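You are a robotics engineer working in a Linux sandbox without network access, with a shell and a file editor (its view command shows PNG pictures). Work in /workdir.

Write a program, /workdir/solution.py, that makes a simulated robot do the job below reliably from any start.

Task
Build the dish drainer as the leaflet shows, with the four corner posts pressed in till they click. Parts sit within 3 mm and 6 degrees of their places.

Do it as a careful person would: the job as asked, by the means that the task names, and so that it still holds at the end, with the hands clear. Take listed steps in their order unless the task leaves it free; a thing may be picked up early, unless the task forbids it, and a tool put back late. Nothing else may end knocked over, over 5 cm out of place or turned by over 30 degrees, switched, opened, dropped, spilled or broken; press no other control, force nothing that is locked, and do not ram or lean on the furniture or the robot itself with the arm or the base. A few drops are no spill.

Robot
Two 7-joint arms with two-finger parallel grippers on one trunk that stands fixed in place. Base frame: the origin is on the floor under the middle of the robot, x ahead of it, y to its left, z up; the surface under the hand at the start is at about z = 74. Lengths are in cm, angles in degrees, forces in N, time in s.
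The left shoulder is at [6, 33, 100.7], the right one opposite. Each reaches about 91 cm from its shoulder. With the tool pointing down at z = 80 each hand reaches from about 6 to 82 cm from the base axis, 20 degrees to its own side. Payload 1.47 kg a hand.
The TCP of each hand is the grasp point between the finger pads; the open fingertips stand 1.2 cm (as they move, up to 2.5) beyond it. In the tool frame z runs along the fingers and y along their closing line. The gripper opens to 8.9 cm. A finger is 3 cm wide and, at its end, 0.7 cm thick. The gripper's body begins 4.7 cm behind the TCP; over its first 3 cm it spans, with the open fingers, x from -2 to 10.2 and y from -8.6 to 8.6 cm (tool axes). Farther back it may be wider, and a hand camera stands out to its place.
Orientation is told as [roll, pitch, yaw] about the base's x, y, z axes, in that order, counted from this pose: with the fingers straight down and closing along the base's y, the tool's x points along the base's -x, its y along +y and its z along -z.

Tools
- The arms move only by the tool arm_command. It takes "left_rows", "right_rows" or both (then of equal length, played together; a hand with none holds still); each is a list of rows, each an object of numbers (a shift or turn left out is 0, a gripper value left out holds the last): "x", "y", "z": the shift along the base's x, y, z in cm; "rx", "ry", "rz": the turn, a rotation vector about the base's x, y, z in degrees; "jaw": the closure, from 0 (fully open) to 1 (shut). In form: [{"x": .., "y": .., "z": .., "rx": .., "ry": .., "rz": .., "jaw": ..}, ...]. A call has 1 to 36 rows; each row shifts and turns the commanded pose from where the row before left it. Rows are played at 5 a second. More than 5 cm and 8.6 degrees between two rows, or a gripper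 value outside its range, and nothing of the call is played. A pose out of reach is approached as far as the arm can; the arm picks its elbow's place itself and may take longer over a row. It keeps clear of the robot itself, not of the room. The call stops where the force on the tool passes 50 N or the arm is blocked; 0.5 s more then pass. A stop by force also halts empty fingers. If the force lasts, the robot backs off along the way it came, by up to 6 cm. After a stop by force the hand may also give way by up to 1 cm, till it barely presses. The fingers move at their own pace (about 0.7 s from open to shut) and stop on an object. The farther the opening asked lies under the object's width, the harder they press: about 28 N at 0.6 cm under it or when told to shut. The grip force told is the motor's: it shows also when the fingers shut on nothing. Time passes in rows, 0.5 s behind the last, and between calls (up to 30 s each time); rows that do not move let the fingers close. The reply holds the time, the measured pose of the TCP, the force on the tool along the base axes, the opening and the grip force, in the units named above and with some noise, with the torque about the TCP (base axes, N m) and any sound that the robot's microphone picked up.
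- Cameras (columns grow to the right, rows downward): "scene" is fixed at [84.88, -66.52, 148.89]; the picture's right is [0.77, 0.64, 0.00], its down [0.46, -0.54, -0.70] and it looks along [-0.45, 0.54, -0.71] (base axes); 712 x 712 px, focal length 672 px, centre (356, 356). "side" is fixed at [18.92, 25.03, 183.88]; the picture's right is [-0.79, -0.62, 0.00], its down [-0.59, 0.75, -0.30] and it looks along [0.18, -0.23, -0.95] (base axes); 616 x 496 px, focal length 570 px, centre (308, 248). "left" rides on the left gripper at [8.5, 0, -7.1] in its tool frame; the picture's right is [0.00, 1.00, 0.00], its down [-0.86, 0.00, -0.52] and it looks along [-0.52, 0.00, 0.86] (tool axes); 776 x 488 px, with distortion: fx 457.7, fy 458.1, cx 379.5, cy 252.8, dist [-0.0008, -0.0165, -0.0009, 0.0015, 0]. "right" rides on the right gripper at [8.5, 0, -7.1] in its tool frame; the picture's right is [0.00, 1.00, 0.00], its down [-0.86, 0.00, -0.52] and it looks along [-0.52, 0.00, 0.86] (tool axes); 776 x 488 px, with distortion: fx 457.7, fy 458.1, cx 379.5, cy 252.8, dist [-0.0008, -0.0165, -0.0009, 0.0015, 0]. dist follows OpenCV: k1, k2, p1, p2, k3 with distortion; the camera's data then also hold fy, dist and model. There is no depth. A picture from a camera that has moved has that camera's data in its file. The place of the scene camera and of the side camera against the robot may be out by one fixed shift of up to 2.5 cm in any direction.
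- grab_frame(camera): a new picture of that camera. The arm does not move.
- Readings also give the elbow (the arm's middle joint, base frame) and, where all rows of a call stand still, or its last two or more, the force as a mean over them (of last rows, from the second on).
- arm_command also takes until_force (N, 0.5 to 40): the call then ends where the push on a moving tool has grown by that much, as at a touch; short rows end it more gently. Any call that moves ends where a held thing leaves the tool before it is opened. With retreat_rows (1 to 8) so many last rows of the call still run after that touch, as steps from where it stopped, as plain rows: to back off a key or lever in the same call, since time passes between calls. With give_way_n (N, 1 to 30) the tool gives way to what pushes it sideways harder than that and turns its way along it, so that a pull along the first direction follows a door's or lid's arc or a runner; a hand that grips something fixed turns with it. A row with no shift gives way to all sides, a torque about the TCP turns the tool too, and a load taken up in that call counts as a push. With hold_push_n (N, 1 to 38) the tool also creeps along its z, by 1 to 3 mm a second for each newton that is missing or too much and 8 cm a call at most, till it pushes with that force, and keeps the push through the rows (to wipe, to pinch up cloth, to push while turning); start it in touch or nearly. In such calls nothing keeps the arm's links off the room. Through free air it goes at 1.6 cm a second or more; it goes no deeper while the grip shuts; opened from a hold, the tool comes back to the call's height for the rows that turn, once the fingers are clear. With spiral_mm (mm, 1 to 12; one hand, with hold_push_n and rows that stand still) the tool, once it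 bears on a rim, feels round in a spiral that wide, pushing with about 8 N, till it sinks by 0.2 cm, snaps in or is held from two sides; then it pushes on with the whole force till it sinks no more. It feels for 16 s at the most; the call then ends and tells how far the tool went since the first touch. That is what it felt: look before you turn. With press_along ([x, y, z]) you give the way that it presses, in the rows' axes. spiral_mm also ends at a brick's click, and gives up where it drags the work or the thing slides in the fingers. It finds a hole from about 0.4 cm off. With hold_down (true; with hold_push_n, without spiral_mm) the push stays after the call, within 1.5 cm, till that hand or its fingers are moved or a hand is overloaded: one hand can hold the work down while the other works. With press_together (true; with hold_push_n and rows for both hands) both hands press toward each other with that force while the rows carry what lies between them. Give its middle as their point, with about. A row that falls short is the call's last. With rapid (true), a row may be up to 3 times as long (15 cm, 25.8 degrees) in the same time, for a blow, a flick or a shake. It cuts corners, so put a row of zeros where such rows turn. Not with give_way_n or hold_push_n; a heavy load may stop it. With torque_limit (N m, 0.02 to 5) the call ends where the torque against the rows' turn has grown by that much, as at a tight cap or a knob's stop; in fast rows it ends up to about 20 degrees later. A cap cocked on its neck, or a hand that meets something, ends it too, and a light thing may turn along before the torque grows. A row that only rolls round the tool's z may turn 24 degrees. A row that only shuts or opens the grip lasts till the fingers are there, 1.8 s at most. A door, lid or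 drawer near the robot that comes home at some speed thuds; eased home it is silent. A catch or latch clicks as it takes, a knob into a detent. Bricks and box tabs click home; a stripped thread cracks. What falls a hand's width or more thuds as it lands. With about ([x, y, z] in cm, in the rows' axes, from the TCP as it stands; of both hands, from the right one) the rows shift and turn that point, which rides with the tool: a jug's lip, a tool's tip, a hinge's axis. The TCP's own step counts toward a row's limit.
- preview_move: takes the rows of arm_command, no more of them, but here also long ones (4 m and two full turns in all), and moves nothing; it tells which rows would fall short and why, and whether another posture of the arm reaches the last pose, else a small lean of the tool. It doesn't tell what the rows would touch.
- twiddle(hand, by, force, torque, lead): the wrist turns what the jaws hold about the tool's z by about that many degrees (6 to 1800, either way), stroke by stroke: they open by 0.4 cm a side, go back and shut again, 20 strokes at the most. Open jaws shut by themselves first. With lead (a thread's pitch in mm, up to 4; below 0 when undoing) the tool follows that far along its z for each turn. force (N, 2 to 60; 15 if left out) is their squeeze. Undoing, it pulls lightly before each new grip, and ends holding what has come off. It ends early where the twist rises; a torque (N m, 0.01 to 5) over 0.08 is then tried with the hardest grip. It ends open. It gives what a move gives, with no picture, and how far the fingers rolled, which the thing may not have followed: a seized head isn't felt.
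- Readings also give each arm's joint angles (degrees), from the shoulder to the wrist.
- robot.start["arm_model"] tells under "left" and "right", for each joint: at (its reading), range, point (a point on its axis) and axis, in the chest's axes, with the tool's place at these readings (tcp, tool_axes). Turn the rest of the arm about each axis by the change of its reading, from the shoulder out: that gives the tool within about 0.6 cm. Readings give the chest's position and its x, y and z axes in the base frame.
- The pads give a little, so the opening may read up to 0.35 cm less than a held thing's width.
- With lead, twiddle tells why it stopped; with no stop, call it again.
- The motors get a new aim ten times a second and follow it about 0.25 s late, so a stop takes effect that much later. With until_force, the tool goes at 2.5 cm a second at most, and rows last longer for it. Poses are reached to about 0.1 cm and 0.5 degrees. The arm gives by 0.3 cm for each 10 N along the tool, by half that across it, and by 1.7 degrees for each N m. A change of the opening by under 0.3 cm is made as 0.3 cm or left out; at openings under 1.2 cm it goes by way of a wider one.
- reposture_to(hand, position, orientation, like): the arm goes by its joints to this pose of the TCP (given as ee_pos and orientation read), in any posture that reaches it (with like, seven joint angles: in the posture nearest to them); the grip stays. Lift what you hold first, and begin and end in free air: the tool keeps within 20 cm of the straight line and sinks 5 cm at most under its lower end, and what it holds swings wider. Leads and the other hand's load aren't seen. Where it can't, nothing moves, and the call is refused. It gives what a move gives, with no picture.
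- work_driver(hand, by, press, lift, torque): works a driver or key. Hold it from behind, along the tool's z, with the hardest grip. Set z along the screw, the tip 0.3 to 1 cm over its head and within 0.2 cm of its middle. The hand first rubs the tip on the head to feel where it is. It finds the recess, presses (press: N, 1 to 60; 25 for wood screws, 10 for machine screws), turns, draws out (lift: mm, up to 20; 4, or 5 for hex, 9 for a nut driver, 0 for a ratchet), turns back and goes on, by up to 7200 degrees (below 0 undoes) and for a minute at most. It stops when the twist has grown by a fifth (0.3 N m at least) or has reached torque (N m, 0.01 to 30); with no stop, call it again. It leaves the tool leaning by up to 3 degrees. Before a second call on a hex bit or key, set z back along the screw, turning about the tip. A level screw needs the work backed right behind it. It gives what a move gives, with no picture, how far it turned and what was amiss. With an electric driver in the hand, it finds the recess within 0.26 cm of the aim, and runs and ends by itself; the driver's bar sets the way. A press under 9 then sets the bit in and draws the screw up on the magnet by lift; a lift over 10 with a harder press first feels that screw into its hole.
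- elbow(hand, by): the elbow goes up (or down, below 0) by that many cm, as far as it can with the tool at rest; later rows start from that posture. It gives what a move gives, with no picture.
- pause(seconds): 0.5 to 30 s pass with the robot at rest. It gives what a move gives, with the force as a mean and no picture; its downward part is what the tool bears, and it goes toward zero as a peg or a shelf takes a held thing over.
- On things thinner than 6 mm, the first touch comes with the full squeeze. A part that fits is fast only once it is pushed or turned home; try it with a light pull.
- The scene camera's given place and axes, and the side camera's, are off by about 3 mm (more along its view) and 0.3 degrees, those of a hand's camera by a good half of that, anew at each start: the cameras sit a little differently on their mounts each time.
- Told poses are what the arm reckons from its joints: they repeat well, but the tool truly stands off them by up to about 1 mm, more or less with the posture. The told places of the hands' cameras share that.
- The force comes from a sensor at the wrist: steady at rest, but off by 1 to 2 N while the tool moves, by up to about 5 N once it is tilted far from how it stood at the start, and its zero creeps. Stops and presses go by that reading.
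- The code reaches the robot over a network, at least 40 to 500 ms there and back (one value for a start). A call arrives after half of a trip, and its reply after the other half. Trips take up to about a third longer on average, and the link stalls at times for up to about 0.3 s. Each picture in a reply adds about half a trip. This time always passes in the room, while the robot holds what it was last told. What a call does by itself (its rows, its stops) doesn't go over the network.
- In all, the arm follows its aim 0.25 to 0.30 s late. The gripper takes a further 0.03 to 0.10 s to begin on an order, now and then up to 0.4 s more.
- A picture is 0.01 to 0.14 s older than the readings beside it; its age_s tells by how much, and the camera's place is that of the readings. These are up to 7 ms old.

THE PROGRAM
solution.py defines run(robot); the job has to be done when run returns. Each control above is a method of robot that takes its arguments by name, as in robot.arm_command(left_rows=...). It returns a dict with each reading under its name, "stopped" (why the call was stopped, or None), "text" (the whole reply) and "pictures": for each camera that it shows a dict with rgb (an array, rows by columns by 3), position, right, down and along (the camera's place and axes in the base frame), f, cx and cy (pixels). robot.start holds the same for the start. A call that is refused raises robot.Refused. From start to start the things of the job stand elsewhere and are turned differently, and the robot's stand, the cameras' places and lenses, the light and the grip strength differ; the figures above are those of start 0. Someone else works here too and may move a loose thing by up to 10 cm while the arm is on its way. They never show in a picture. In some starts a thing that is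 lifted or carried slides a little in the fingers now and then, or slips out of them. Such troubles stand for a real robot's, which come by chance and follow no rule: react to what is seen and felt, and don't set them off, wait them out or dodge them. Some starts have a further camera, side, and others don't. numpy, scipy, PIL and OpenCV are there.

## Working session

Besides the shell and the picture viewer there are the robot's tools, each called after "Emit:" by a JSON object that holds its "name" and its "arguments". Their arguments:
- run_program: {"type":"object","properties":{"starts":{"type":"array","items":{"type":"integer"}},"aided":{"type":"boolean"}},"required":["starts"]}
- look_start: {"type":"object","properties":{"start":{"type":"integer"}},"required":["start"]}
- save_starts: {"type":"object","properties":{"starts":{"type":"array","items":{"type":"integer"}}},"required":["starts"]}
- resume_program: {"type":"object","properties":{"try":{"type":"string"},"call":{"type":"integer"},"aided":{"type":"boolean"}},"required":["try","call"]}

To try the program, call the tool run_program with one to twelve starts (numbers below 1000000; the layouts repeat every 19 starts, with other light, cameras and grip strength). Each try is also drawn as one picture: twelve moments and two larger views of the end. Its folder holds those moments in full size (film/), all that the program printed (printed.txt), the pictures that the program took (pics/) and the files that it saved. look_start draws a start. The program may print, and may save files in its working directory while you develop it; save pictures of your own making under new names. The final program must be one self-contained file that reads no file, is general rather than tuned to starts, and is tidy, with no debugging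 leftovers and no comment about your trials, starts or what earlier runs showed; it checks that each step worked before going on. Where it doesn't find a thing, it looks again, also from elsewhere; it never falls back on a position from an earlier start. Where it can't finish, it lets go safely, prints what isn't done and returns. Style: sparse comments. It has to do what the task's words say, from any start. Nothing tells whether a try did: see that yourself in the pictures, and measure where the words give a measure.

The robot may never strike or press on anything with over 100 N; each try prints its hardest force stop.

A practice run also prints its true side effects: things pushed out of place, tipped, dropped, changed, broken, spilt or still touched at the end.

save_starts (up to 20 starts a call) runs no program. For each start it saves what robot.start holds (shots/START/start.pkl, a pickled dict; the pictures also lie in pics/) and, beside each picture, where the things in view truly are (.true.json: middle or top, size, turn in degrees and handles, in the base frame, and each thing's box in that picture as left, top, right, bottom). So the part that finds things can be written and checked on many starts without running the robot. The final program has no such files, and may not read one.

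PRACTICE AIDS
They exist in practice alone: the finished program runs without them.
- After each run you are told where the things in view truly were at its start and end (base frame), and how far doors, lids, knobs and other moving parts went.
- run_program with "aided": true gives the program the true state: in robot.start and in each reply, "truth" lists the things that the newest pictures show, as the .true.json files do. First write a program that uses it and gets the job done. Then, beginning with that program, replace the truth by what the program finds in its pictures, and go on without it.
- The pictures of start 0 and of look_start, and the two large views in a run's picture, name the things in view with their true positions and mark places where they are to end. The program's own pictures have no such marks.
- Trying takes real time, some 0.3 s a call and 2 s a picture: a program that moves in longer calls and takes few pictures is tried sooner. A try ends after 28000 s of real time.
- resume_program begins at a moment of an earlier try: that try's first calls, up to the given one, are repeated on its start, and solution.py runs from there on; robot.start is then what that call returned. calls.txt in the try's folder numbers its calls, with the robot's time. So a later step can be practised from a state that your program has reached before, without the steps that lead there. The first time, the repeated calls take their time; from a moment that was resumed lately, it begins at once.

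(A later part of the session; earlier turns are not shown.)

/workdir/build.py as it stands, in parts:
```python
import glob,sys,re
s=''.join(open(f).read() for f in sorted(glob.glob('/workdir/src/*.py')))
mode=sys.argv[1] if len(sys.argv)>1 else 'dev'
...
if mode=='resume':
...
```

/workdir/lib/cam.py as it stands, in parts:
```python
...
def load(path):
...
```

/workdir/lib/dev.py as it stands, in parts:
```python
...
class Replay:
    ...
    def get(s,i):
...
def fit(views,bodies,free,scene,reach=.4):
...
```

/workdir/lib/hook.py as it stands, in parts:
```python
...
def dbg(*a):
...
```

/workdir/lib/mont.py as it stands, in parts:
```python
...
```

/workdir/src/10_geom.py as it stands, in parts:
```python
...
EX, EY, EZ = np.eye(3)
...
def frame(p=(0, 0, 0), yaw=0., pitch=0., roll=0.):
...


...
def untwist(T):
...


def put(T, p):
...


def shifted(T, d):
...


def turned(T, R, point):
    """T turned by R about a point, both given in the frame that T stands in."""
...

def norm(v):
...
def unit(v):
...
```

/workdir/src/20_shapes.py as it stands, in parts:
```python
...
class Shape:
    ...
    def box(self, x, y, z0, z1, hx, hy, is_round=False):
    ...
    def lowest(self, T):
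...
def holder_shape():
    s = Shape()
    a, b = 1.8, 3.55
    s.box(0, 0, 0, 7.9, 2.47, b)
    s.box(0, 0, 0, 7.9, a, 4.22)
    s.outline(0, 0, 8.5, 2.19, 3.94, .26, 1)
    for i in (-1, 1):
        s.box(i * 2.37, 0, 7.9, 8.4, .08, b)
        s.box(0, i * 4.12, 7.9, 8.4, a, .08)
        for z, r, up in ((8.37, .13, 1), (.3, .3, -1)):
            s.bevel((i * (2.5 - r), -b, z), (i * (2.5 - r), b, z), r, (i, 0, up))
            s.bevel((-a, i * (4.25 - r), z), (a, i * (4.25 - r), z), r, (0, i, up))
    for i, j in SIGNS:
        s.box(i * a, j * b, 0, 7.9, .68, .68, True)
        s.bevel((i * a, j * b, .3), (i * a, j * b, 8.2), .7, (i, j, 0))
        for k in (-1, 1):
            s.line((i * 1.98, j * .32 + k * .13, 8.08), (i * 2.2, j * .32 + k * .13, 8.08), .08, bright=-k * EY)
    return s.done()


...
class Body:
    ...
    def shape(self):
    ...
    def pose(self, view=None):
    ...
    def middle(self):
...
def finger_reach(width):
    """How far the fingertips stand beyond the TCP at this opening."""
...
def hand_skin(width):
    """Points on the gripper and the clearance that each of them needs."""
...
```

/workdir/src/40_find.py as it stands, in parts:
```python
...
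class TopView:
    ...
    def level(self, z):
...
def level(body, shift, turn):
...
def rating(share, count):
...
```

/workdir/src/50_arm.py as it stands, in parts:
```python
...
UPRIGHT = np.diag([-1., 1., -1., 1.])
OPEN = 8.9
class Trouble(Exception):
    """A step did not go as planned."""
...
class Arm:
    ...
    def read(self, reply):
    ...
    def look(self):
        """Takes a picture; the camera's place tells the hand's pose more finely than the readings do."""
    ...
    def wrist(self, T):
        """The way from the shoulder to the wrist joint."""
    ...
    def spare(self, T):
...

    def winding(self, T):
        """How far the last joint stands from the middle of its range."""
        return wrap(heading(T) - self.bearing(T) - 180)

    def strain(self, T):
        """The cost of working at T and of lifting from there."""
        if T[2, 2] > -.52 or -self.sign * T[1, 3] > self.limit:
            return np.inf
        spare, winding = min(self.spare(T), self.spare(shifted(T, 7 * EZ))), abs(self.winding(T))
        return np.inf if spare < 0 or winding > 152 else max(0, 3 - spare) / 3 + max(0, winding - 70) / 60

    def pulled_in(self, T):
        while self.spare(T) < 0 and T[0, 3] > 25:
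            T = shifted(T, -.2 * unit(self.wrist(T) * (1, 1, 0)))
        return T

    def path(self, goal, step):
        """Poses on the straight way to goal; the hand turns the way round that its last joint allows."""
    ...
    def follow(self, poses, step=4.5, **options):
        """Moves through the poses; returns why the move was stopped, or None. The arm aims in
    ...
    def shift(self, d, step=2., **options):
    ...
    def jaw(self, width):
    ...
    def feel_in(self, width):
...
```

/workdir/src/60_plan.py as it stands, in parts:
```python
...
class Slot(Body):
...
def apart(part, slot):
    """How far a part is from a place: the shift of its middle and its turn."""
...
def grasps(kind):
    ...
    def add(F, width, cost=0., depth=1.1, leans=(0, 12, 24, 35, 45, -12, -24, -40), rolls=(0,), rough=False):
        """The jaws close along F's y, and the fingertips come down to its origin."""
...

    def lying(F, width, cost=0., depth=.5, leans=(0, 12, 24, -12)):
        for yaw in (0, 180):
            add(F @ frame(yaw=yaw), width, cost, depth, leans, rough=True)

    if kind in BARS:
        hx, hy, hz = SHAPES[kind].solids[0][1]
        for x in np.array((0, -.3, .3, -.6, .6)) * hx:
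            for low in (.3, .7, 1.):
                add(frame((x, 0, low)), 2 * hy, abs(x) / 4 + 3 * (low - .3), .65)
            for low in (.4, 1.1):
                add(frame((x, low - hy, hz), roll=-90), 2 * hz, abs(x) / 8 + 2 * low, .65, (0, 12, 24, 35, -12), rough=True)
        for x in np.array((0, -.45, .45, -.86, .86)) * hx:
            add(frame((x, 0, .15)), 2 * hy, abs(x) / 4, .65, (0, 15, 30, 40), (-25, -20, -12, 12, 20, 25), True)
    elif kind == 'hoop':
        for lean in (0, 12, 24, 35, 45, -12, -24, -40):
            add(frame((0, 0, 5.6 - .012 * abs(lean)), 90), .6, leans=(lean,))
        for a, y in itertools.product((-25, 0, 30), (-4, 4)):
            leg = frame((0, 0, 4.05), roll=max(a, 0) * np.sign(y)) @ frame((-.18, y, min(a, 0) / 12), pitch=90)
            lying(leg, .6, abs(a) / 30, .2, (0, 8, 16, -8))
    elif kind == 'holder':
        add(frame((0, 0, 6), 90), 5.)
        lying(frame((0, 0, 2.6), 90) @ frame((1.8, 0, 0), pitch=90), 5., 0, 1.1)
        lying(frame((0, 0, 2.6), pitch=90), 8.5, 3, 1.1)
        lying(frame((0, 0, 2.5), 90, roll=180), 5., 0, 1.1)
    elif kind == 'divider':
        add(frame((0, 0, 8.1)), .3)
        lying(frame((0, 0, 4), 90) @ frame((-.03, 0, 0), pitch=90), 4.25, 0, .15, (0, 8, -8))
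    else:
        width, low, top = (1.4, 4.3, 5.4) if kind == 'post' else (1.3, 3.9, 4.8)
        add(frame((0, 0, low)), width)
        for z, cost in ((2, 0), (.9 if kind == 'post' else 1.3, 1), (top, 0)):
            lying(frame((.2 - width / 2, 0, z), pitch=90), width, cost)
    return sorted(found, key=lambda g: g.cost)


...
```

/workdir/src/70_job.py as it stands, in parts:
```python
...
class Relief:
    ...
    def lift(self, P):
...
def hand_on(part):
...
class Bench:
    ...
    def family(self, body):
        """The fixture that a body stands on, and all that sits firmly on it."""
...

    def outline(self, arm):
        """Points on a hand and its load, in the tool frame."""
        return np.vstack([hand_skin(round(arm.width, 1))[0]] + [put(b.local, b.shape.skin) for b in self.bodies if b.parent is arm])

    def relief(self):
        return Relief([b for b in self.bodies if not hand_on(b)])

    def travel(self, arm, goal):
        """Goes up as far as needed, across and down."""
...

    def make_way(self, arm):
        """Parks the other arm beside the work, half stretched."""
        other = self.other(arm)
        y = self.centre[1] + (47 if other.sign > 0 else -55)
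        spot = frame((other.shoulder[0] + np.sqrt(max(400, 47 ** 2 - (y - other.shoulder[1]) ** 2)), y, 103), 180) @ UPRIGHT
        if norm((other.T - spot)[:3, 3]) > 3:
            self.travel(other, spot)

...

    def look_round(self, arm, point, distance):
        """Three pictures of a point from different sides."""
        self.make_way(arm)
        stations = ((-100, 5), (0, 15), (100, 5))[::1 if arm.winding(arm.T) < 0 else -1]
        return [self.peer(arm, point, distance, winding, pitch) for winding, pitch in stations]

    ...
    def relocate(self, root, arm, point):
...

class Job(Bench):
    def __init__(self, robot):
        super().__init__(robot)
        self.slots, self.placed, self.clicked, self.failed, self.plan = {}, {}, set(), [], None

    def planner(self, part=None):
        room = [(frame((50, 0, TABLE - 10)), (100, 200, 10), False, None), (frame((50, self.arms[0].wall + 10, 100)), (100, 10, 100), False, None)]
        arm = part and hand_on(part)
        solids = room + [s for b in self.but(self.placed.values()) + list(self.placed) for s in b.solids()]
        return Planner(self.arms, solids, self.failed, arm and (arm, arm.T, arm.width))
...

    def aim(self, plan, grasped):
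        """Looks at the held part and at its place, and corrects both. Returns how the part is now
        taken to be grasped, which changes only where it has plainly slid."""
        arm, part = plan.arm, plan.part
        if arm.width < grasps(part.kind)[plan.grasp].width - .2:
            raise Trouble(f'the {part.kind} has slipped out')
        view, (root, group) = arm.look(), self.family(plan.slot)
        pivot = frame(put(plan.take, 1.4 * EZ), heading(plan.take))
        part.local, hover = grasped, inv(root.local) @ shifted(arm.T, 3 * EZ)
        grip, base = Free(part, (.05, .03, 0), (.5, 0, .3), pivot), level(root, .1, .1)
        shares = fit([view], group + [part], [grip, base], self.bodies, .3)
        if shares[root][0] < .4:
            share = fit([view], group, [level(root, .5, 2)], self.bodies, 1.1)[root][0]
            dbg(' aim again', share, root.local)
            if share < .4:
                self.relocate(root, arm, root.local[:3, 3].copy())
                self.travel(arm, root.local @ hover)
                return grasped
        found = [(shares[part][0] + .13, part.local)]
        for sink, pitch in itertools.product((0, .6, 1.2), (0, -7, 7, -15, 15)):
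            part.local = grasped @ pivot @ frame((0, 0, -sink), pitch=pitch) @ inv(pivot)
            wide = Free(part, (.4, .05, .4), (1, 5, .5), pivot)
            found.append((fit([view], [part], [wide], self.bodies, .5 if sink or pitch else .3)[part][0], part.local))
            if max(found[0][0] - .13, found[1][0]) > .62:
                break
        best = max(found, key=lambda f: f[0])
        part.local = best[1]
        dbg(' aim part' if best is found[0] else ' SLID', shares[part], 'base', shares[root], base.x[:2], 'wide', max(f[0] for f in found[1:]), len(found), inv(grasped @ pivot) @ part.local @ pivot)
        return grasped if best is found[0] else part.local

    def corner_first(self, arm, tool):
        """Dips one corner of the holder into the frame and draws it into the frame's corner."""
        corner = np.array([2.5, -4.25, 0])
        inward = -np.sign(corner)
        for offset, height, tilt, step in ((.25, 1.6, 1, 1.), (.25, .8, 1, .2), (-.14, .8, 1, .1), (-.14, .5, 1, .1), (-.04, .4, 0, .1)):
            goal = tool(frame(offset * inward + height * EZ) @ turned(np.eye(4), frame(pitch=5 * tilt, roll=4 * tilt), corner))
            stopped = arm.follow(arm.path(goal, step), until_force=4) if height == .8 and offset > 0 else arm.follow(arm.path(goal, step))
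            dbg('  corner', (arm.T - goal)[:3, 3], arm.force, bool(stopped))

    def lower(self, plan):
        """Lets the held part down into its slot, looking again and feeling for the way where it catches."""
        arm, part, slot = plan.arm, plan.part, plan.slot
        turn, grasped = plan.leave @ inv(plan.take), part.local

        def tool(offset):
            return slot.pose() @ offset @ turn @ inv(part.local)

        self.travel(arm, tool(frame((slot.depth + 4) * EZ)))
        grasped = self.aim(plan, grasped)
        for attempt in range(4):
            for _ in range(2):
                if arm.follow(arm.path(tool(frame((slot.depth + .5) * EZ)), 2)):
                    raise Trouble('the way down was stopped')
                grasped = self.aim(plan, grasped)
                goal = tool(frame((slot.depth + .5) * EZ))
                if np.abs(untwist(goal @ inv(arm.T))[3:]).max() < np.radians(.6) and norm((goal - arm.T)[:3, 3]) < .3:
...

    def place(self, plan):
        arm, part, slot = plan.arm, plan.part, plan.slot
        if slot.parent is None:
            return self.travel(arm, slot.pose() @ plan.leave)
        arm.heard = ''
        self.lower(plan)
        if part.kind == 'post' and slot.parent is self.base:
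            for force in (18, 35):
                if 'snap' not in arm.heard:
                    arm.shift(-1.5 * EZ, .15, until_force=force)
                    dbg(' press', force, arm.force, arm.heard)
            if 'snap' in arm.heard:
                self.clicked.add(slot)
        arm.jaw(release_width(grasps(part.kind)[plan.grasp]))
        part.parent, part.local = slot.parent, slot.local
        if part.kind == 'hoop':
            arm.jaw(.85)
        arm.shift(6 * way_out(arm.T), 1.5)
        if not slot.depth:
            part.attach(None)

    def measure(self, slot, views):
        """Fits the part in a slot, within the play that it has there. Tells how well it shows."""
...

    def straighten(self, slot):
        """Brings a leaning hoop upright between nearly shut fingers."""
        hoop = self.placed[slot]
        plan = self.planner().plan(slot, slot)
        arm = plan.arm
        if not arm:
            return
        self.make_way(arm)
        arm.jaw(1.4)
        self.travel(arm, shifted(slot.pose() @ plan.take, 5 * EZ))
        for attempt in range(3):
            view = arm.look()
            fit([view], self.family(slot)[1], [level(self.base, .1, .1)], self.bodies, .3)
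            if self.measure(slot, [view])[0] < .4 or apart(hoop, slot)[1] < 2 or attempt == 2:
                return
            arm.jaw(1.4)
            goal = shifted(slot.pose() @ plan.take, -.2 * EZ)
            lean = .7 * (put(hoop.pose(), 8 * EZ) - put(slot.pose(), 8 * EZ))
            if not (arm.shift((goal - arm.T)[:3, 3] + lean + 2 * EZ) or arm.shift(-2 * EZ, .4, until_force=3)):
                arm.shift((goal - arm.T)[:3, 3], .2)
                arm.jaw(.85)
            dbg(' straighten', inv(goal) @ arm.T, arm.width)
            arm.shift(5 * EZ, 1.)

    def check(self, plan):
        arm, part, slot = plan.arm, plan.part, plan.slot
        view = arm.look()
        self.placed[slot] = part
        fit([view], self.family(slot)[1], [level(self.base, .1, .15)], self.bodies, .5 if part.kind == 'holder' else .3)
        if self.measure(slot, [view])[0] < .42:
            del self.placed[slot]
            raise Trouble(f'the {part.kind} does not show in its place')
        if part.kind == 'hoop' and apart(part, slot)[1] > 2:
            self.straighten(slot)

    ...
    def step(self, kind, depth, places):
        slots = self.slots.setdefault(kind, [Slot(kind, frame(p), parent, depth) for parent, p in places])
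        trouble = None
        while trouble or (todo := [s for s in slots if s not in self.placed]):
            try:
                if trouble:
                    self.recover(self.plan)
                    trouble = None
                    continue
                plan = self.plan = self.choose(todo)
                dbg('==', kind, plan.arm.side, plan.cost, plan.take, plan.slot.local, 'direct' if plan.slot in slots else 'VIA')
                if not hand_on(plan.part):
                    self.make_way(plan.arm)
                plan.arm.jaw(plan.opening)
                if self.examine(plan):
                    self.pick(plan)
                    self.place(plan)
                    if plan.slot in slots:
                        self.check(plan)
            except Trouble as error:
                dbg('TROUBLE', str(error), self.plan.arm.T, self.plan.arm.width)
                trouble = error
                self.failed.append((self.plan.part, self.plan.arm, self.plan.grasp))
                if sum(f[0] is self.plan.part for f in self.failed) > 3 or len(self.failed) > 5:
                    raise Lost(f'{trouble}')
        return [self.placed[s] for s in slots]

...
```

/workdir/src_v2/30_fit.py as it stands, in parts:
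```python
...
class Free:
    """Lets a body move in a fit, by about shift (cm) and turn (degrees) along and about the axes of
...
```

```bash
cd /workdir && cat lib/hook.py && ls shots | tr '\n' ' ' && python -c "
import pickle,glob,numpy as np
for n in sorted(int(d.split('/')[-1]) for d in glob.glob('shots/*')):
    s=pickle.load(open(f'shots/{n}/start.pkl','rb'))
    p=s['pictures']['scene']; q=s['pictures'].get('side')
    print(n,np.round(p['position']),p['rgb'].shape[:2],round(p['f']),'dist' in p,'|',q and (np.round(q['position']),round(q['f'])), '| hand f',round(s['pictures']['left']['f']), s['pictures']['left']['rgb'].shape[:2])
"; ls runs/014_start13 runs/014_start13/film
```

```text
# ---- dev hook
import pickle, time, traceback
NCALL = [0]
def _fmt(a):
    if isinstance(a, str): return a
    if isinstance(a, np.ndarray) and a.shape == (4, 4):
        e = Rotation.from_matrix(a[:3, :3]).as_euler('xyz', degrees=True)
        return '<%.2f %.2f %.2f|%.1f %.1f %.1f>' % (*a[:3, 3], *e)
    if isinstance(a, (list, tuple, np.ndarray)): return '(' + ' '.join(map(_fmt, a)) + ')'
    if isinstance(a, (float, np.floating)): return '%.2f' % a
    return str(a)
LOGF = []
def dbg(*a):
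    import warnings
    with warnings.catch_warnings():
        warnings.simplefilter('ignore')
        s = '%d ' % NCALL[0] + ' '.join(map(_fmt, a))
    print(s, file=LOGF[0], flush=True) if LOGF else print(s)
class Recorder:
    def __init__(s, robot):
        s.robot, s.start, s.Refused = robot, robot.start, robot.Refused
        s.f = open('rec.pkl', 'wb'); s.save('start', {}, robot.start)
    def save(s, name, k, r):
        r = dict(r); r['pictures'] = {c: {a: b for a, b in p.items() if a != 'rgb'} for c, p in (r.get('pictures') or {}).items()}
        pickle.dump((name, k, r, NCALL[0]), s.f); s.f.flush()
    def __getattr__(s, name):
        def call(**k):
            r = getattr(s.robot, name)(**k); NCALL[0] += 1; s.save(name, k, r); return r
        return call

import io, base64, zlib
class _P(pickle.Pickler):
    def persistent_id(s, o):
        if isinstance(o, type) and globals().get(o.__name__) is o and o.__name__ in ('Job', 'Arm', 'Body', 'Slot', 'View', 'Plan', 'Grasp'): return o.__name__
        if type(o).__name__ in ('Recorder', 'Replay'): return 'robot'
        if type(o).__name__ == 'View': return 'none'
def dump_job(job):
    f = io.BytesIO(); keep = [a.__dict__.pop('reply', None) for a in job.arms]
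    _P(f).dump(job)
    for a, r in zip(job.arms, keep): a.reply = r
    return f.getvalue()
def load_job(data, robot):
    u = type('U', (pickle.Unpickler,), dict(persistent_load=lambda s, i: robot if i == 'robot' else None if i == 'none' else globals()[i]))(io.BytesIO(data))
    return u.load()
_choose = Job.choose
def choose(s, *a, **k):
    if LOGF: open('state_%d.pkl' % NCALL[0], 'wb').write(dump_job(s))
    return _choose(s, *a, **k)
Job.choose = choose
RESUME = None
_run = run
def run(robot):
    LOGF.append(open('log.txt', 'w')); t = time.time()
    try:
        if RESUME:
            NCALL[0] = RESUME[0]
            job = load_job(zlib.decompress(base64.b64decode(RESUME[1])), Recorder(robot))
            for a in job.arms: a.read(robot.start)
            job.build()
        else: _run(Recorder(robot))
    except Exception: dbg(traceback.format_exc()); print(traceback.format_exc()[-300:])
    dbg('real', time.time() - t, 'cpu', time.process_time())
STOP_AFTER = None
_check = Job.check
def check(s, plan):
    global STOP_AFTER
    _check(s, plan)
    if STOP_AFTER is not None:
        STOP_AFTER -= 1
        if STOP_AFTER <= 0: raise Lost('dev stop')
Job.check = check
0 1 10 11 12 13 14 15 16 17 18 2 3 4 5 6 7 8 9 0 [ 85. -67. 149.] (712, 712) 672 False | (array([ 19.,  25., 184.]), 570) | hand f 458 (488, 776)
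1 [ -2.  -0. 147.] (712, 712) 335 False | (array([ 57.,   7., 193.]), 543) | hand f 458 (488, 776)
2 [ -2. -76. 140.] (712, 712) 716 False | (array([ 69.,  14., 181.]), 404) | hand f 458 (488, 776)
3 [ 82. -67. 152.] (712, 712) 648 False | (array([ 25.,  20., 178.]), 488) | hand f 458 (488, 776)
4 [ 23.  45. 169.] (712, 712) 602 False | (array([ 69.,   5., 186.]), 467) | hand f 458 (488, 776)
5 [ 67. -68. 152.] (712, 712) 643 False | (array([ 13.,   8., 182.]), 544) | hand f 458 (488, 776)
6 [ 78. -66. 155.] (712, 712) 665 False | (array([ 22.,   4., 187.]), 521) | hand f 458 (488, 776)
7 [ 59. -65. 166.] (712, 712) 612 False | (array([ 23.,  24., 185.]), 528) | hand f 458 (488, 776)
8 [ 35. -55. 167.] (712, 712) 646 False | (array([ 35.,   7., 189.]), 532) | hand f 458 (488, 776)
9 [ 23. -82. 138.] (712, 712) 753 False | (array([ 24.,  20., 215.]), 681) | hand f 458 (488, 776)
10 [ 20.  58. 170.] (712, 712) 665 False | (array([ 72., -17., 182.]), 429) | hand f 458 (488, 776)
11 [ 86. -49. 162.] (712, 712) 673 False | (array([ 11.,  34., 213.]), 681) | hand f 458 (488, 776)
12 [103. -54. 157.] (712, 712) 656 False | (array([ 42., -23., 185.]), 442) | hand f 458 (488, 776)
13 [ 71. -74. 186.] (712, 712) 879 False | (array([ 30.,  33., 184.]), 530) | hand f 458 (488, 776)
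14 [  0. -43. 164.] (712, 712) 688 False | (array([ -6.,  -5., 212.]), 681) | hand f 458 (488, 776)
15 [ 80. -46. 163.] (712, 712) 626 False | (array([ 33.,  27., 187.]), 542) | hand f 458 (488, 776)
16 [ 88.  33. 162.] (712, 712) 661 False | (array([  7.,  -3., 184.]), 616) | hand f 458 (488, 776)
17 [  27. -142.  192.] (712, 712) 978 False | (array([ 71.,  18., 178.]), 468) | hand f 458 (488, 776)
18 [ 92. -30. 169.] (712, 712) 599 False | (array([ 14.,  36., 213.]), 681) | hand f 458 (488, 776)
runs/014_start13:
calls.txt
film
film.png
log.txt
pics
printed.txt
rec.pkl
solution.py
state_150.pkl
state_216.pkl
state_243.pkl
state_289.pkl

runs/014_start13/film:
00_0s.png
01_32s.png
02_64s.png
03_121s.png
04_153s.png
05_199s.png
06_249s.png
07_293s.png
08_368s.png
09_466s.png
10_546s.png
11_693s.png
```

```bash
cd /workdir && cp -r src src_v3
cat > t10.py <<'E'
import sys; sys.path.insert(0,'lib')
from dev import *
rows=[]
for run in ['012_start16','012_start14','012_start8']:
    r=Replay(run); r.start=r.get(0); j=Job(r)
    for n,k,rep,c in r.rec:
        if 'left_elbow' not in rep: continue
        a=j.arms[1]; a.read(rep); w=a.wrist(a.T); d=norm(w)
        el=np.arctan2(w[2],norm(w[:2]))+np.arccos(np.clip((29.8**2+d*d-35.1**2)/(2*29.8*d),-1,1))
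        p=29.8*np.r_[np.cos(el)*unit(w[:2]),np.sin(el)]
        rows.append((c,*a.T[:3,3],*w,*a.elbow,*p,norm(a.elbow),norm(w-a.elbow)))
        if run=='012_start16' and (a.elbow[1]>5 or rep['stopped'] and 'until' not in str(k)): print(c,n,a.T[:3,3].round(),w.round(),a.elbow.round(),p.round(),str(rep['stopped'])[:50])
R=np.array(rows); print(R[:,-2:].mean(0),R[:,-2:].std(0)); print(np.percentile(R[:,8]-R[:,11],[0,1,10,50,90,99,100]))
print(a.shoulder)
E
python t10.py; grep -h -c . runs/012_start16/log.txt; grep -h spiral runs/012_start{3,8,11,17}/log.txt | cut -c1-100; grep -h "fixture base" runs/012_start16/log.txt | head -2
```

```text
29 arm_command [ 43.  33. 100.] [29. -2. 24.] [-5.  6. 29.] [-5.  0. 29.] None
30 elbow [ 43.  33. 100.] [29. -2. 24.] [-5.  6. 29.] [-5.  0. 29.] None
31 arm_command [ 43.  33. 100.] [29. -2. 24.] [-5.  6. 29.] [-5.  0. 29.] None
33 elbow [ 43.  33. 100.] [29. -2. 24.] [-5.  6. 29.] [-5.  0. 29.] None
34 arm_command [ 43.  33. 100.] [29. -2. 24.] [-5.  6. 29.] [-5.  0. 29.] None
48 arm_command [ 45.  22. 101.] [27. -7. 23.] [-5.  5. 29.] [-6.  2. 29.] None
49 elbow [ 45.  22. 101.] [27. -7. 23.] [-5.  5. 29.] [-6.  2. 29.] None
50 arm_command [ 43.  20. 101.] [27. -9. 24.] [-5.  6. 29.] [-6.  2. 29.] None
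51 elbow [ 43.  20. 101.] [27. -9. 24.] [-5.  6. 29.] [-6.  2. 29.] None
52 arm_command [ 42.  19. 101.] [ 27. -10.  24.] [-4.  6. 29.] [-6.  2. 29.] None
53 elbow [ 42.  19. 101.] [ 27. -10.  24.] [-4.  6. 29.] [-6.  2. 29.] None
54 arm_command [ 40.  17. 100.] [ 27. -11.  24.] [-3.  7. 29.] [-5.  2. 29.] None
55 elbow [ 40.  17. 100.] [ 27. -11.  24.] [-3.  7. 29.] [-5.  2. 29.] None
56 arm_command [ 39.  16. 100.] [ 27. -11.  24.] [-3.  7. 29.] [-5.  2. 29.] None
57 elbow [ 39.  16. 100.] [ 27. -11.  24.] [-3.  7. 29.] [-5.  2. 29.] None
58 arm_command [ 39.  16. 100.] [ 27. -11.  24.] [-3.  7. 29.] [-5.  2. 29.] None
60 arm_command [ 39.  16. 100.] [ 27. -11.  24.] [-3.  7. 29.] [-5.  2. 29.] None
61 elbow [ 39.  16. 100.] [ 27. -11.  24.] [-3.  7. 29.] [-5.  2. 29.] None
62 arm_command [38. 17. 99.] [ 26. -10.  23.] [-4.  7. 29.] [-6.  2. 29.] None
63 elbow [38. 17. 99.] [ 26. -10.  23.] [-4.  7. 29.] [-6.  2. 29.] None
64 arm_command [35. 20. 96.] [23. -9. 20.] [-7.  9. 28.] [-9.  4. 28.] None
65 elbow [35. 20. 96.] [23. -9. 20.] [-7.  9. 28.] [-9.  4. 28.] None
66 arm_command [32. 22. 92.] [19. -7. 16.] [-10.   9.  26.] [-12.   4.  27.] None
67 elbow [32. 22. 92.] [19. -7. 16.] [-10.   9.  26.] [-12.   4.  27.] None
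68 arm_command [29. 25. 89.] [16. -5. 13.] [-14.   9.  25.] [-16.   5.  25.] None
69 elbow [29. 25. 89.] [16. -5. 13.] [-14.   9.  25.] [-16.   5.  25.] None
70 arm_command [27. 27. 87.] [14. -4. 11.] [-17.   8.  23.] [-18.   5.  23.] None
71 elbow [27. 27. 87.] [14. -4. 11.] [-17.   8.  23.] [-18.   5.  23.] None
72 arm_command [27. 27. 87.] [14. -4. 11.] [-17.   8.  23.] [-18.   5.  23.] None
74 elbow [27. 27. 87.] [14. -4. 11.] [-17.   8.  23.] [-18.   5.  23.] None
75 arm_command [27. 27. 87.] [13. -4. 11.] [-17.   9.  23.] [-18.   5.  23.] None
76 elbow [27. 27. 87.] [13. -4. 11.] [-17.   9.  23.] [-18.   5.  23.] None
77 arm_command [26. 27. 86.] [13. -4. 10.] [-17.   9.  23.] [-18.   5.  23.] stopped in row 3 (left hand): the arm was blocked 
78 arm_command [26. 27. 86.] [13. -4. 10.] [-17.   9.  23.] [-18.   5.  23.] None
79 arm_command [26. 27. 90.] [13. -4. 14.] [-19.   9.  21.] [-20.   6.  21.] None
80 arm_command [26. 27. 90.] [13. -4. 14.] [-19.   9.  21.] [-20.   6.  22.] None
81 elbow [26. 27. 90.] [13. -4. 14.] [-19.   9.  21.] [-20.   6.  22.] None
82 arm_command [26. 28. 91.] [13. -4. 15.] [-19.   9.  21.] [-20.   6.  21.] stopped in row 3 (left hand): the arm was blocked 
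83 arm_command [26. 28. 91.] [13. -4. 15.] [-19.   9.  21.] [-20.   6.  21.] None
84 arm_command [26. 28. 95.] [13. -4. 19.] [-20.   9.  20.] [-21.   6.  21.] None
85 arm_command [26. 28. 95.] [13. -4. 19.] [-20.   9.  20.] [-21.   6.  21.] None
86 elbow [26. 28. 95.] [13. -4. 19.] [-20.   9.  20.] [-21.   6.  21.] None
87 arm_command [25. 27. 95.] [13. -4. 19.] [-20.  10.  20.] [-21.   7.  20.] None
88 elbow [25. 27. 95.] [13. -4. 19.] [-19.  10.  20.] [-21.   7.  20.] None
89 arm_command [25. 27. 95.] [13. -4. 19.] [-20.   8.  20.] [-21.   7.  20.] stopped in row 2 (left hand): the arm was blocked 
90 arm_command [25. 27. 95.] [13. -4. 19.] [-20.   8.  20.] [-21.   7.  20.] None
91 arm_command [25. 27. 99.] [13. -4. 23.] [-20.   8.  20.] [-21.   7.  20.] None
92 arm_command [25. 27. 99.] [13. -4. 23.] [-20.   8.  20.] [-21.   7.  20.] None
93 arm_command [25. 27. 98.] [12. -4. 23.] [-20.   9.  20.] [-21.   7.  20.] None
94 elbow [25. 27. 98.] [12. -4. 23.] [-20.   9.  20.] [-21.   7.  20.] None
95 arm_command [25. 27. 98.] [12. -4. 22.] [-20.   9.  20.] [-21.   7.  20.] stopped in row 3 (left hand): the arm was blocked 
[29.76  35.134] [0.032 0.053]
[-8.663 -7.029 -1.312  0.219  3.173  6.124 13.241]
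[  6.    32.99 100.7 ]
77
261  spiral 0.05 (-0.23 0.06 -7.60) (0.30 0.10 1.00)  it sank and bears again, or is held fro
306  spiral -0.03 (-0.29 -0.92 -1.24) (6.00 5.80 5.30) 
0 fixture base <44.52 -9.50 74.00|-0.0 0.0 -88.9> 0.89
```

```bash
cd /workdir && python - <<'E'
import re
def sub(f,a,b):
    s=open(f).read(); assert s.count(a)==1,(f,a,s.count(a)); open(f,'w').write(s.replace(a,b))
f='src/20_shapes.py'
sub(f,"""    s.box(0, 0, 0, 7.9, 2.47, b)
    s.box(0, 0, 0, 7.9, a, 4.22)
""","""    s.box(0, 0, 0, 6.5, 2.47, b)
    s.box(0, 0, 0, 6.5, a, 4.22)
""")
sub(f,"""        s.box(i * 2.37, 0, 7.9, 8.4, .08, b)
        s.box(0, i * 4.12, 7.9, 8.4, a, .08)
""","""        s.box(i * 2.37, 0, 6.5, 8.4, .08, b)
        s.box(0, i * 4.12, 6.5, 8.4, a, .08)
""")
f='src/50_arm.py'
sub(f,"""    def winding(self, T):""","""    def near_wall(self, T):
        \"\"\"Whether the raised elbow would stick out too far toward the wall.\"\"\"
        w = self.wrist(T)
        rise = np.arctan2(w[2], norm(w[:2])) + np.arccos(np.clip((w @ w - 348) / (59.5 * norm(w)), -1, 1))
        return self.shoulder[1] + min(0, 29.8 * np.cos(rise)) * unit(w[:2])[1] > max(self.wall - 15, self.shoulder[1] + 1)

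    def winding(self, T):""")
sub(f,"""        if T[2, 2] > -.52 or -self.sign * T[1, 3] > self.limit:
""","""        if T[2, 2] > -.52 or -self.sign * T[1, 3] > self.limit or self.near_wall(shifted(T, 7 * EZ)):
""")
sub(f,"""    def pulled_in(self, T):
        while self.spare(T) < 0 and T[0, 3] > 25:
            T = shifted(T, -.2 * unit(self.wrist(T) * (1, 1, 0)))
        return T
""","""    def within_reach(self, T):
        while self.spare(T) < 0 and T[0, 3] > 25:
            T = shifted(T, -.2 * unit(self.wrist(T) * (1, 1, 0)))
        while self.near_wall(T):
            T = shifted(T, (.2, .1, 0))
        return T
""")
f='src/60_plan.py'
sub(f,"""            for low in (.3, .7, 1.):
                add(frame((x, 0, low)), 2 * hy, abs(x) / 4 + 3 * (low - .3), .65)""","""            for low in (.15, .35, .7, 1.):
                add(frame((x, 0, low)), 2 * hy, abs(x) / 4 + 4 * (low - .15), .65)""")
sub(f,"frame((0, 0, 5.6 - .012 * abs(lean)), 90)","frame((0, 0, 5.95 - .012 * abs(lean)), 90)")
sub(f,"""        add(frame((0, 0, 6), 90), 5.)
""","""        add(frame((0, 0, 5), 90), 5.)
""")
sub(f,"""        add(frame((0, 0, 8.1)), .3)
""","""        for low, cost in ((6.6, 0), (7.4, 1), (8.1, 2)):
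            add(frame((0, 0, low)), .3, cost)
""")
sub(f,"""        width, low, top = (1.4, 4.3, 5.4) if kind == 'post' else (1.3, 3.9, 4.8)
""","""        width, low, top = (1.4, 3.6, 5.4) if kind == 'post' else (1.3, 3.1, 4.8)
""")
s=open('src/70_job.py').read().replace('pulled_in','within_reach'); open('src/70_job.py','w').write(s)
E
sed -n 1,200p t2.py; grep -h "grip\|pre runner\|pre rail" runs/012_start{3,8,11,17}/log.txt | grep -A1 "pre r" | cut -c1-200
```

```text
# offline planner test on layouts
import sys,time; sys.path.insert(0,'lib')
from dev import *
import dev
dev.dbg=lambda *a:None
STATE=open('runs/010_start5/state_34.pkl','rb').read()
L=pickle.load(open('v/layouts.pkl','rb'))
def make(i):
    j=load_job(STATE,None); j.bodies=[]; j.homes=[]; j.boards=[]; j.placed={}; j.slots={}; j.failed=[]
    for k,T in L[i]:
        b=j.add(k,T)
        if k=='base': j.base=b
        if k in STOCK:
            j.boards.append(b)
            for part,local,depth in STOCK[k]: j.homes.append(Slot(part,local,b,depth)); j.add(part,local,b)
    c=j.centre=j.base.local[:3,3].copy()
    j.arms[0].limit,j.arms[1].limit=c[1]+21,29-c[1]; j.arms[0].wall=j.arms[1].wall=c[1]+61
    j.add('leaflet',frame(c+(18,0,0)))
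    return j
def lean(T): return round(angle(T[:3,2],-EZ))
def do(j,todo):
    out=''
    for n in range(5):
        p=j.choose(todo); a=p.arm
        out+='%s%d>%d'%(a.side[0].upper(),lean(p.part.pose()@p.take),lean(p.slot.pose()@p.leave))
        if p.slot.parent is None:
            a.T=p.slot.pose()@p.leave; a.width=grasps(p.part.kind)[p.grasp].width; p.part.parent=a; p.part.local=inv(p.take); out+='~'
        else:
            p.part.parent,p.part.local=p.slot.parent,p.slot.local
            if p.slot in todo: j.placed[p.slot]=p.part; return out
            out+='_'
    return out+'LOOP'
def sim(j,drop=None):
    res=[]
    def step(kind,depth,places):
        slots=[Slot(kind,frame(p),parent,depth) for parent,p in places]
        while todo:=[s for s in slots if s not in j.placed]:
            if drop: drop(j,kind,todo)
            res.append(kind[:2]+':'+do(j,todo))
        return [j.placed[s] for s in slots]
    j.step=step; j.audit=lambda:True
    try: j.build()
    except Lost as e: res.append('LOST '+str(e))
    return res
if __name__=='__main__':
  for i in map(int,sys.argv[1:]):
    t=time.time(); r=sim(make(i)); print(i,'%.0fs'%(time.time()-t),' '.join(x for x in r if not x.endswith('0>0') or len(x)>7),flush=True)
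32 pre runner (0.85 192) moved <-0.06 -0.01 0.00|0.0 0.0 -0.0> local <46.27 24.21 75.00|0.0 0.0 78.0>
35  grip 2.00 (0.20 0.00 -0.20) <-0.02 0.01 0.02|0.0 -0.1 -0.3>
55 pre runner (0.85 89) moved <-0.13 0.00 -0.04|-0.0 0.1 0.0> local <36.76 29.59 75.00|90.0 0.0 97.1>
58  grip 1.60 (0.20 0.00 0.00) <-0.01 0.09 0.02|0.0 0.2 -0.0>
66 pre runner (0.86 129) moved <0.13 -0.00 0.01|4.1 0.5 0.1> local <-0.13 0.72 1.90|-85.9 0.3 179.6>
69  grip 2.04 (0.20 2.40 1.50) <-0.01 -0.01 -0.03|0.4 -0.1 -0.1>
--
335 pre rail (0.88 151) moved <0.05 0.18 -0.00|0.0 -0.0 0.3> local <-0.04 -7.39 1.00|-0.0 0.0 -0.0>
338  grip 1.79 (-0.10 -0.50 0.40) <0.07 0.03 -0.04|-0.1 -0.0 0.2>
350 pre rail (0.89 148) moved <-0.03 0.00 0.00|-0.0 -0.0 -0.0> local <-0.08 -12.20 1.00|-0.0 0.0 -0.1>
353  grip 1.79 (0.10 -0.30 0.10) <0.07 -0.06 -0.01|-0.1 -0.1 -0.2>
--
35 pre runner (0.86 194) moved <-0.02 0.02 -0.00|-0.0 -0.0 -0.0> local <48.27 38.36 75.00|0.0 -0.0 116.7>
38  grip 2.00 (0.20 -0.20 0.50) <-0.04 -0.10 0.04|0.2 -0.1 -0.2>
52 pre runner (0.90 192) moved <-0.02 -0.00 0.00|0.0 0.0 0.0> local <58.71 38.41 75.00|0.0 0.0 92.4>
55  grip 2.00 (0.10 0.10 0.10) <0.04 -0.12 -0.02|0.1 -0.1 0.1>
--
304 pre rail (0.81 146) moved <0.08 -0.02 -0.00|0.0 -0.0 -0.0> local <-0.02 -7.39 1.00|-0.0 -0.0 -0.1>
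307  grip 1.80 (0.10 -0.40 -0.60) <-0.03 -0.01 -0.03|-0.1 0.2 0.2>
320 pre rail (0.76 116) moved <-0.01 -0.05 -0.00|0.0 -0.0 -0.1> local <0.01 -12.21 1.00|-0.0 0.0 -0.1>
323  grip 1.80 (0.20 0.00 -0.30) <0.00 0.04 0.02|0.1 0.1 -0.3>
--
33 pre runner (0.90 192) moved <-0.05 -0.01 0.00|0.0 -0.0 0.0> local <42.50 39.00 75.00|0.0 -0.0 69.5>
36  grip 2.00 (0.60 0.40 0.20) <-0.00 -0.02 -0.08|0.2 -0.0 0.2>
59 pre runner (0.81 226) moved <-0.04 -0.03 -0.02|-1.1 -0.0 -0.1> local <33.46 39.31 74.77|-18.2 -2.8 88.0>
62  grip 2.00 (0.30 0.20 0.50) <-0.02 -0.08 0.11|0.1 -0.2 0.2>
--
296 pre rail (0.89 146) moved <0.03 -0.01 -0.00|0.0 -0.0 -0.0> local <-0.00 -7.40 1.00|-0.0 0.0 0.1>
299  grip 1.80 (0.00 0.30 -0.50) <0.05 -0.06 -0.07|0.1 -0.0 -0.2>
312 pre rail (0.90 148) moved <-0.04 -0.01 -0.00|0.0 0.0 0.0> local <-0.02 -12.21 1.00|-0.0 0.0 0.1>
315  grip 1.80 (0.20 0.10 -0.20) <0.09 -0.05 -0.01|0.3 -0.1 0.1>
--
36 pre runner (0.88 184) moved <0.01 0.03 -0.00|0.0 0.0 -0.1> local <47.75 23.85 75.00|0.0 0.0 95.9>
39  grip 2.01 (0.00 0.00 -0.40) <-0.02 0.11 -0.08|-0.1 -0.1 0.1>
64 pre runner (0.89 184) moved <-0.02 -0.01 0.05|0.7 0.1 0.1> local <41.23 25.85 75.05|0.7 0.1 77.1>
67  grip 2.01 (0.20 0.10 -0.40) <0.09 -0.09 0.06|-0.3 0.0 -0.3>
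--
361 pre rail (0.87 150) moved <-0.02 -0.01 -0.00|0.0 -0.0 -0.1> local <-0.06 -7.38 1.00|-0.0 0.0 0.0>
364  grip 1.80 (0.00 -0.90 1.00) <-0.01 0.03 0.03|-0.2 0.2 0.1>
377 pre rail (0.88 148) moved <-0.03 0.02 0.00|-0.0 -0.0 0.0> local <-0.09 -12.19 1.00|-0.0 0.0 -0.0>
380  grip 1.80 (0.00 -0.70 1.00) <-0.02 -0.09 -0.13|-0.1 0.2 0.2>
```

```bash
cd /workdir && python - <<'E'
import re
def sub(f,a,b):
    s=open(f).read(); assert s.count(a)==1,(f,a,s.count(a)); open(f,'w').write(s.replace(a,b))
def between(f,a,b,new):
    s=open(f).read(); i=s.index(a); j=s.index(b,i); open(f,'w').write(s[:i]+new+s[j:])
f='src/70_job.py'
between(f,"    def outline(self, arm):","    def relief(self):",'''    def outline(self, arm):
        """Points on a hand and its load, in the tool frame; the load may have slid."""
        load = [put(b.local, b.shape.skin) + slid * EZ for b in self.bodies if b.parent is arm for slid in (0, 1.8)]
        return np.vstack([hand_skin(round(arm.width, 1))[0]] + load)

''')
between(f,"    def make_way(self, arm):","    def look_round(",'''    def gap(self, arm, T):
        """How far a hand at T would stay from the other hand, across the table."""
        own, far = (arm.sign * put(U, hand_skin(round(a.width, 1))[0])[:, 1] for a, U in ((arm, T), (self.other(arm), self.other(arm).T)))
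        return own.min() - far.max()

    def make_way(self, arm, goal=None):
        """Parks the other arm beside the work, half stretched, unless it is clear of a given goal."""
        other = self.other(arm)
        y = self.centre[1] + (47 if other.sign > 0 else -55)
        spot = frame((other.shoulder[0] + np.sqrt(max(400, 47 ** 2 - (y - other.shoulder[1]) ** 2)), y, 103), 180) @ UPRIGHT
        if norm((other.T - spot)[:3, 3]) > 3 and (goal is None or min(self.gap(arm, goal), self.gap(arm, arm.T)) < 4):
            self.travel(other, spot)

    def station(self, arm, point, distance, yaw, pitch):
        """The pose from which a hand's camera shows a point, as near to the asked one as the arm can get."""
        T = frame(yaw=yaw, pitch=pitch) @ UPRIGHT
        skin, relief = self.outline(arm), self.relief()
        T = shifted(T, point - put(T @ arm.mount, distance * EZ))
        for _ in range(2):
            P = put(T, skin)
            T = arm.within_reach(shifted(T, (0, min(0, arm.wall - 2 - P[:, 1].max()), max(0, relief.lift(P)))))
        return T

    def peer(self, arm, point, distance, winding, pitch):
        d = point - arm.shoulder
        self.travel(arm, self.station(arm, point, distance, np.degrees(np.arctan2(d[1], d[0])) + 180 + winding, pitch))
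        return arm.look()

    def watch(self, arm, point):
        """Brings the other hand's camera to look at a point from the side."""
        other = self.other(arm)
        if other.width < 8:
            other.jaw(OPEN)
        for distance in (36, 42, 48, 54, 60):
            T = self.station(other, point, distance, arm.sign * (58 if point[0] > 52 else 115), -24)
            if self.gap(other, T) > 7:
                break
        if norm((other.T - T)[:3, 3]) > 4:
            self.travel(other, T)

''')
between(f,"    def aim(self, plan, grasped):","    def corner_first(",'''    def aim(self, plan, grasped):
        """Looks at the held part and at its place with both cameras, and corrects both. Returns how
        the part is now taken to be grasped, which changes only where it has plainly slid."""
        arm, part = plan.arm, plan.part
        if arm.width < grasps(part.kind)[plan.grasp].width - .2:
            raise Trouble(f'the {part.kind} has slipped out')
        own, side = views = arm.look(), self.other(arm).look()
        (root, group), pivot = self.family(plan.slot), plan.take @ frame(1.4 * EZ)
        part.local, hover = grasped, inv(root.local) @ shifted(arm.T, 3 * EZ)

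        def anchor():
            shares = (fit([own], group, [level(root, .1, .1)], self.bodies, .3), fit([side], group, [Free(side.slack, .15, 0)], self.bodies, .3))
            dbg('  anchor', shares[0][root], shares[1][root], side.slack.local[:3, 3])
            return max(rating(*share[root]) for share in shares) > .4

        def attempt(start, shift, turn):
            part.local = start
            share, count = fit(views, [part], [Free(part, shift, turn, pivot)], self.bodies, .3)[part]
            return (share - .35) * count, share, part.local

        if not anchor():
            side.slack.local = np.eye(4)
            fit(views, group, [level(root, .5, 2)], self.bodies, 1.1)
            dbg(' aim again', root.local)
            if not anchor():
                self.relocate(root, arm, root.local[:3, 3].copy())
                self.travel(arm, root.local @ hover)
                self.watch(arm, part.middle())
                return self.aim(plan, grasped)
        steady, found = attempt(grasped, (.05, .03, 0), (.5, 0, .3)), []
        for pitch in (0, -8, 8, -16, 16, -25, 25):
            starts = [turned(shifted(grasped, slid * EZ), frame(pitch=pitch), 1.4 * EZ) for slid in np.arange(-2, 2.1, .5)]
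            found += [attempt(start, (.3, .05, .3), (1, 4, .5)) for start in starts]
            best = max(found, key=lambda f: f[0])
            if best[1] > .6:
                break
        slid = best[0] > steady[0] + 4 and norm(put(best[2], part.shape.skin) - put(steady[2], part.shape.skin)).max() > .2
        part.local = best[2] if slid else steady[2]
        dbg(' SLID' if slid else ' aim part', steady[:2], 'wide', best[:2], len(found), inv(pivot) @ inv(grasped) @ best[2] @ pivot)
        return part.local if slid else grasped

''')
between(f,"        self.travel(arm, tool(frame((slot.depth + 4) * EZ)))","    def place(self, plan):",'''        hover = tool(frame((slot.depth + 4) * EZ))
        self.make_way(arm, hover)
        self.travel(arm, hover)
        self.watch(arm, slot.middle() + (slot.depth + 1) * EZ)
        grasped = self.aim(plan, grasped)
        for attempt, probe in enumerate(PROBES):
            for _ in range(2):
                if arm.follow(arm.path(tool(frame((slot.depth + .5) * EZ)), 2)):
                    raise Trouble('the way down was stopped')
                grasped = self.aim(plan, grasped)
                goal = tool(frame((slot.depth + .5) * EZ))
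                if np.abs(untwist(goal @ inv(arm.T))[3:]).max() < np.radians(.6) and norm((goal - arm.T)[:3, 3]) < .3:
                    break
            miss = (slot.pose() @ frame(probe) - part.pose() @ inv(turn))[:3, 3] * (1, 1, 0)
            if part.kind == 'holder' and slot.depth:
                self.corner_first(arm, tool)
            elif np.abs(miss).max() > .05:
                arm.shift(miss)
            seat = tool(np.eye(4))[2, 3]
            stopped = arm.shift((seat - 1 - arm.T[2, 3]) * EZ, .25, until_force=6)
            dbg(' down', attempt, 'miss', miss[:2], 'short', arm.T[2, 3] - seat, arm.force, bool(stopped))
            if arm.T[2, 3] - seat > .3 and probe is PROBES[-1]:
                arm.feel_in(3)
                dbg(' spiral', arm.T[2, 3] - seat)
            tips_below = max(0, part.shape.lowest(part.pose()) - put(arm.T, hand_skin(round(arm.width, 1))[0])[:, 2].min())
            if arm.T[2, 3] - seat < .3 + tips_below * (part.kind == 'runner') or not slot.depth:
                return
            arm.shift((seat + slot.depth + .5 - arm.T[2, 3]) * EZ, 1.)
        raise Trouble(f'the {part.kind} would not go in')

''')
between(f,"    def straighten(self, slot):","    def check(self, plan):",'''    def straighten(self, slot):
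        """Sets the shut fingers on the crown of a leaning hoop and draws it upright."""
        hoop, plan = self.placed[slot], self.planner().plan(slot, slot)
        arm, rest = plan.arm, slot.pose() @ plan.take
        crown = put(inv(slot.pose()), put(slot.pose(), 4.05 * EZ) - 4.31 * rest[:3, 2])
        self.make_way(arm, rest)
        arm.jaw(0)
        self.travel(arm, shifted(rest, put(slot.pose(), crown) - put(rest, finger_reach(0) * EZ) + 4 * EZ))
        for attempt in range(5):
            view = arm.look()
            fit([view], self.family(slot)[1], [level(self.base, .1, .1)], self.bodies, .3)
            if self.measure(slot, [view])[0] < .4 or apart(hoop, slot)[1] < 2 or attempt == 4:
                return
            top, across = put(hoop.pose(), crown), slot.pose()[:3, 0]
            arm.shift(top - put(arm.T, finger_reach(0) * EZ) + .8 * EZ)
            arm.shift(-1.4 * EZ, .12, until_force=3)
            dbg(' straighten', put(arm.T, finger_reach(0) * EZ) - top, arm.force)
            arm.shift((put(hoop.pose(), 0 * EZ) - top) @ across * across, .1)
            dbg('  drawn', put(arm.T, finger_reach(0) * EZ) - put(slot.pose(), crown), arm.force)
            arm.follow([shifted(arm.T, z * EZ) for z in (.1, .2, .4, 2, 4)])

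''')
sub(f,"""                if not hand_on(plan.part):
                    self.make_way(plan.arm)
""","""                if not hand_on(plan.part):
                    self.make_way(plan.arm, plan.part.parent and plan.part.pose() @ plan.take)
""")
sub(f,"""class Job(Bench):
""","""# Where to try, against a slot's middle, when a part does not go in at once.
PROBES = [(0, 0, 0), (0, 0, 0), (0, .12, 0), (0, -.12, 0), (.14, 0, 0), (-.14, 0, 0), (0., 0., 0.)]


class Job(Bench):
""")
sub(f,"if arm.T[2, 3] - seat > .3 and probe is PROBES[-1]:","if arm.T[2, 3] - seat > .3 and attempt == len(PROBES) - 1:")
sub(f,"(0., 0., 0.)]","(0, 0, 0)]")
sub(f,"        if slot.parent is None:\n            return self.travel(arm, slot.pose() @ plan.leave)","        if slot.parent is None:\n            self.make_way(arm)\n            return self.travel(arm, slot.pose() @ plan.leave)")
E
time python t2.py 0 3 8 9 12 14 15 16 18
```

```text
0 3s ru:L6>0
3 4s ru:L0>45~R45>0 pe:R12>12
8 5s ho:R12>12 po:L12>12 po:R12>12 ra:R24>24 pe:L12>12 pe:R24>24
9 7s ru:L36>36_L12>12 ho:L12>12 ho:L12>12 ho:L12>12 ho:L12>12 ho:R12>12 po:R12>12 po:L12>12 ra:R24>24 pe:R12>12 pe:R24>24
12 6s ru:L12>12 ho:L12>12 ho:L12>12 ho:R12>12 di:R12>12 po:L12>12 po:R12>12 ra:R12>12 ra:R35>35 pe:R12>12 pe:L12>12 pe:L24>24
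14 4s ru:R3>0
15 6s ru:L4>0 ho:R12>12 po:R12>12 ra:R24>24 pe:L12>12 pe:L12>12
16 8s ru:L24>50~R46>12 ru:L0>45~R46>12
18 6s po:R12>12 ra:R35>35 pe:L12>12 pe:R12>12
real	0m50.674s
user	0m50.378s
sys	0m0.468s
```

```bash
cd /workdir && python build.py dev && python -c "import solution"
```

```text
(no output)
```

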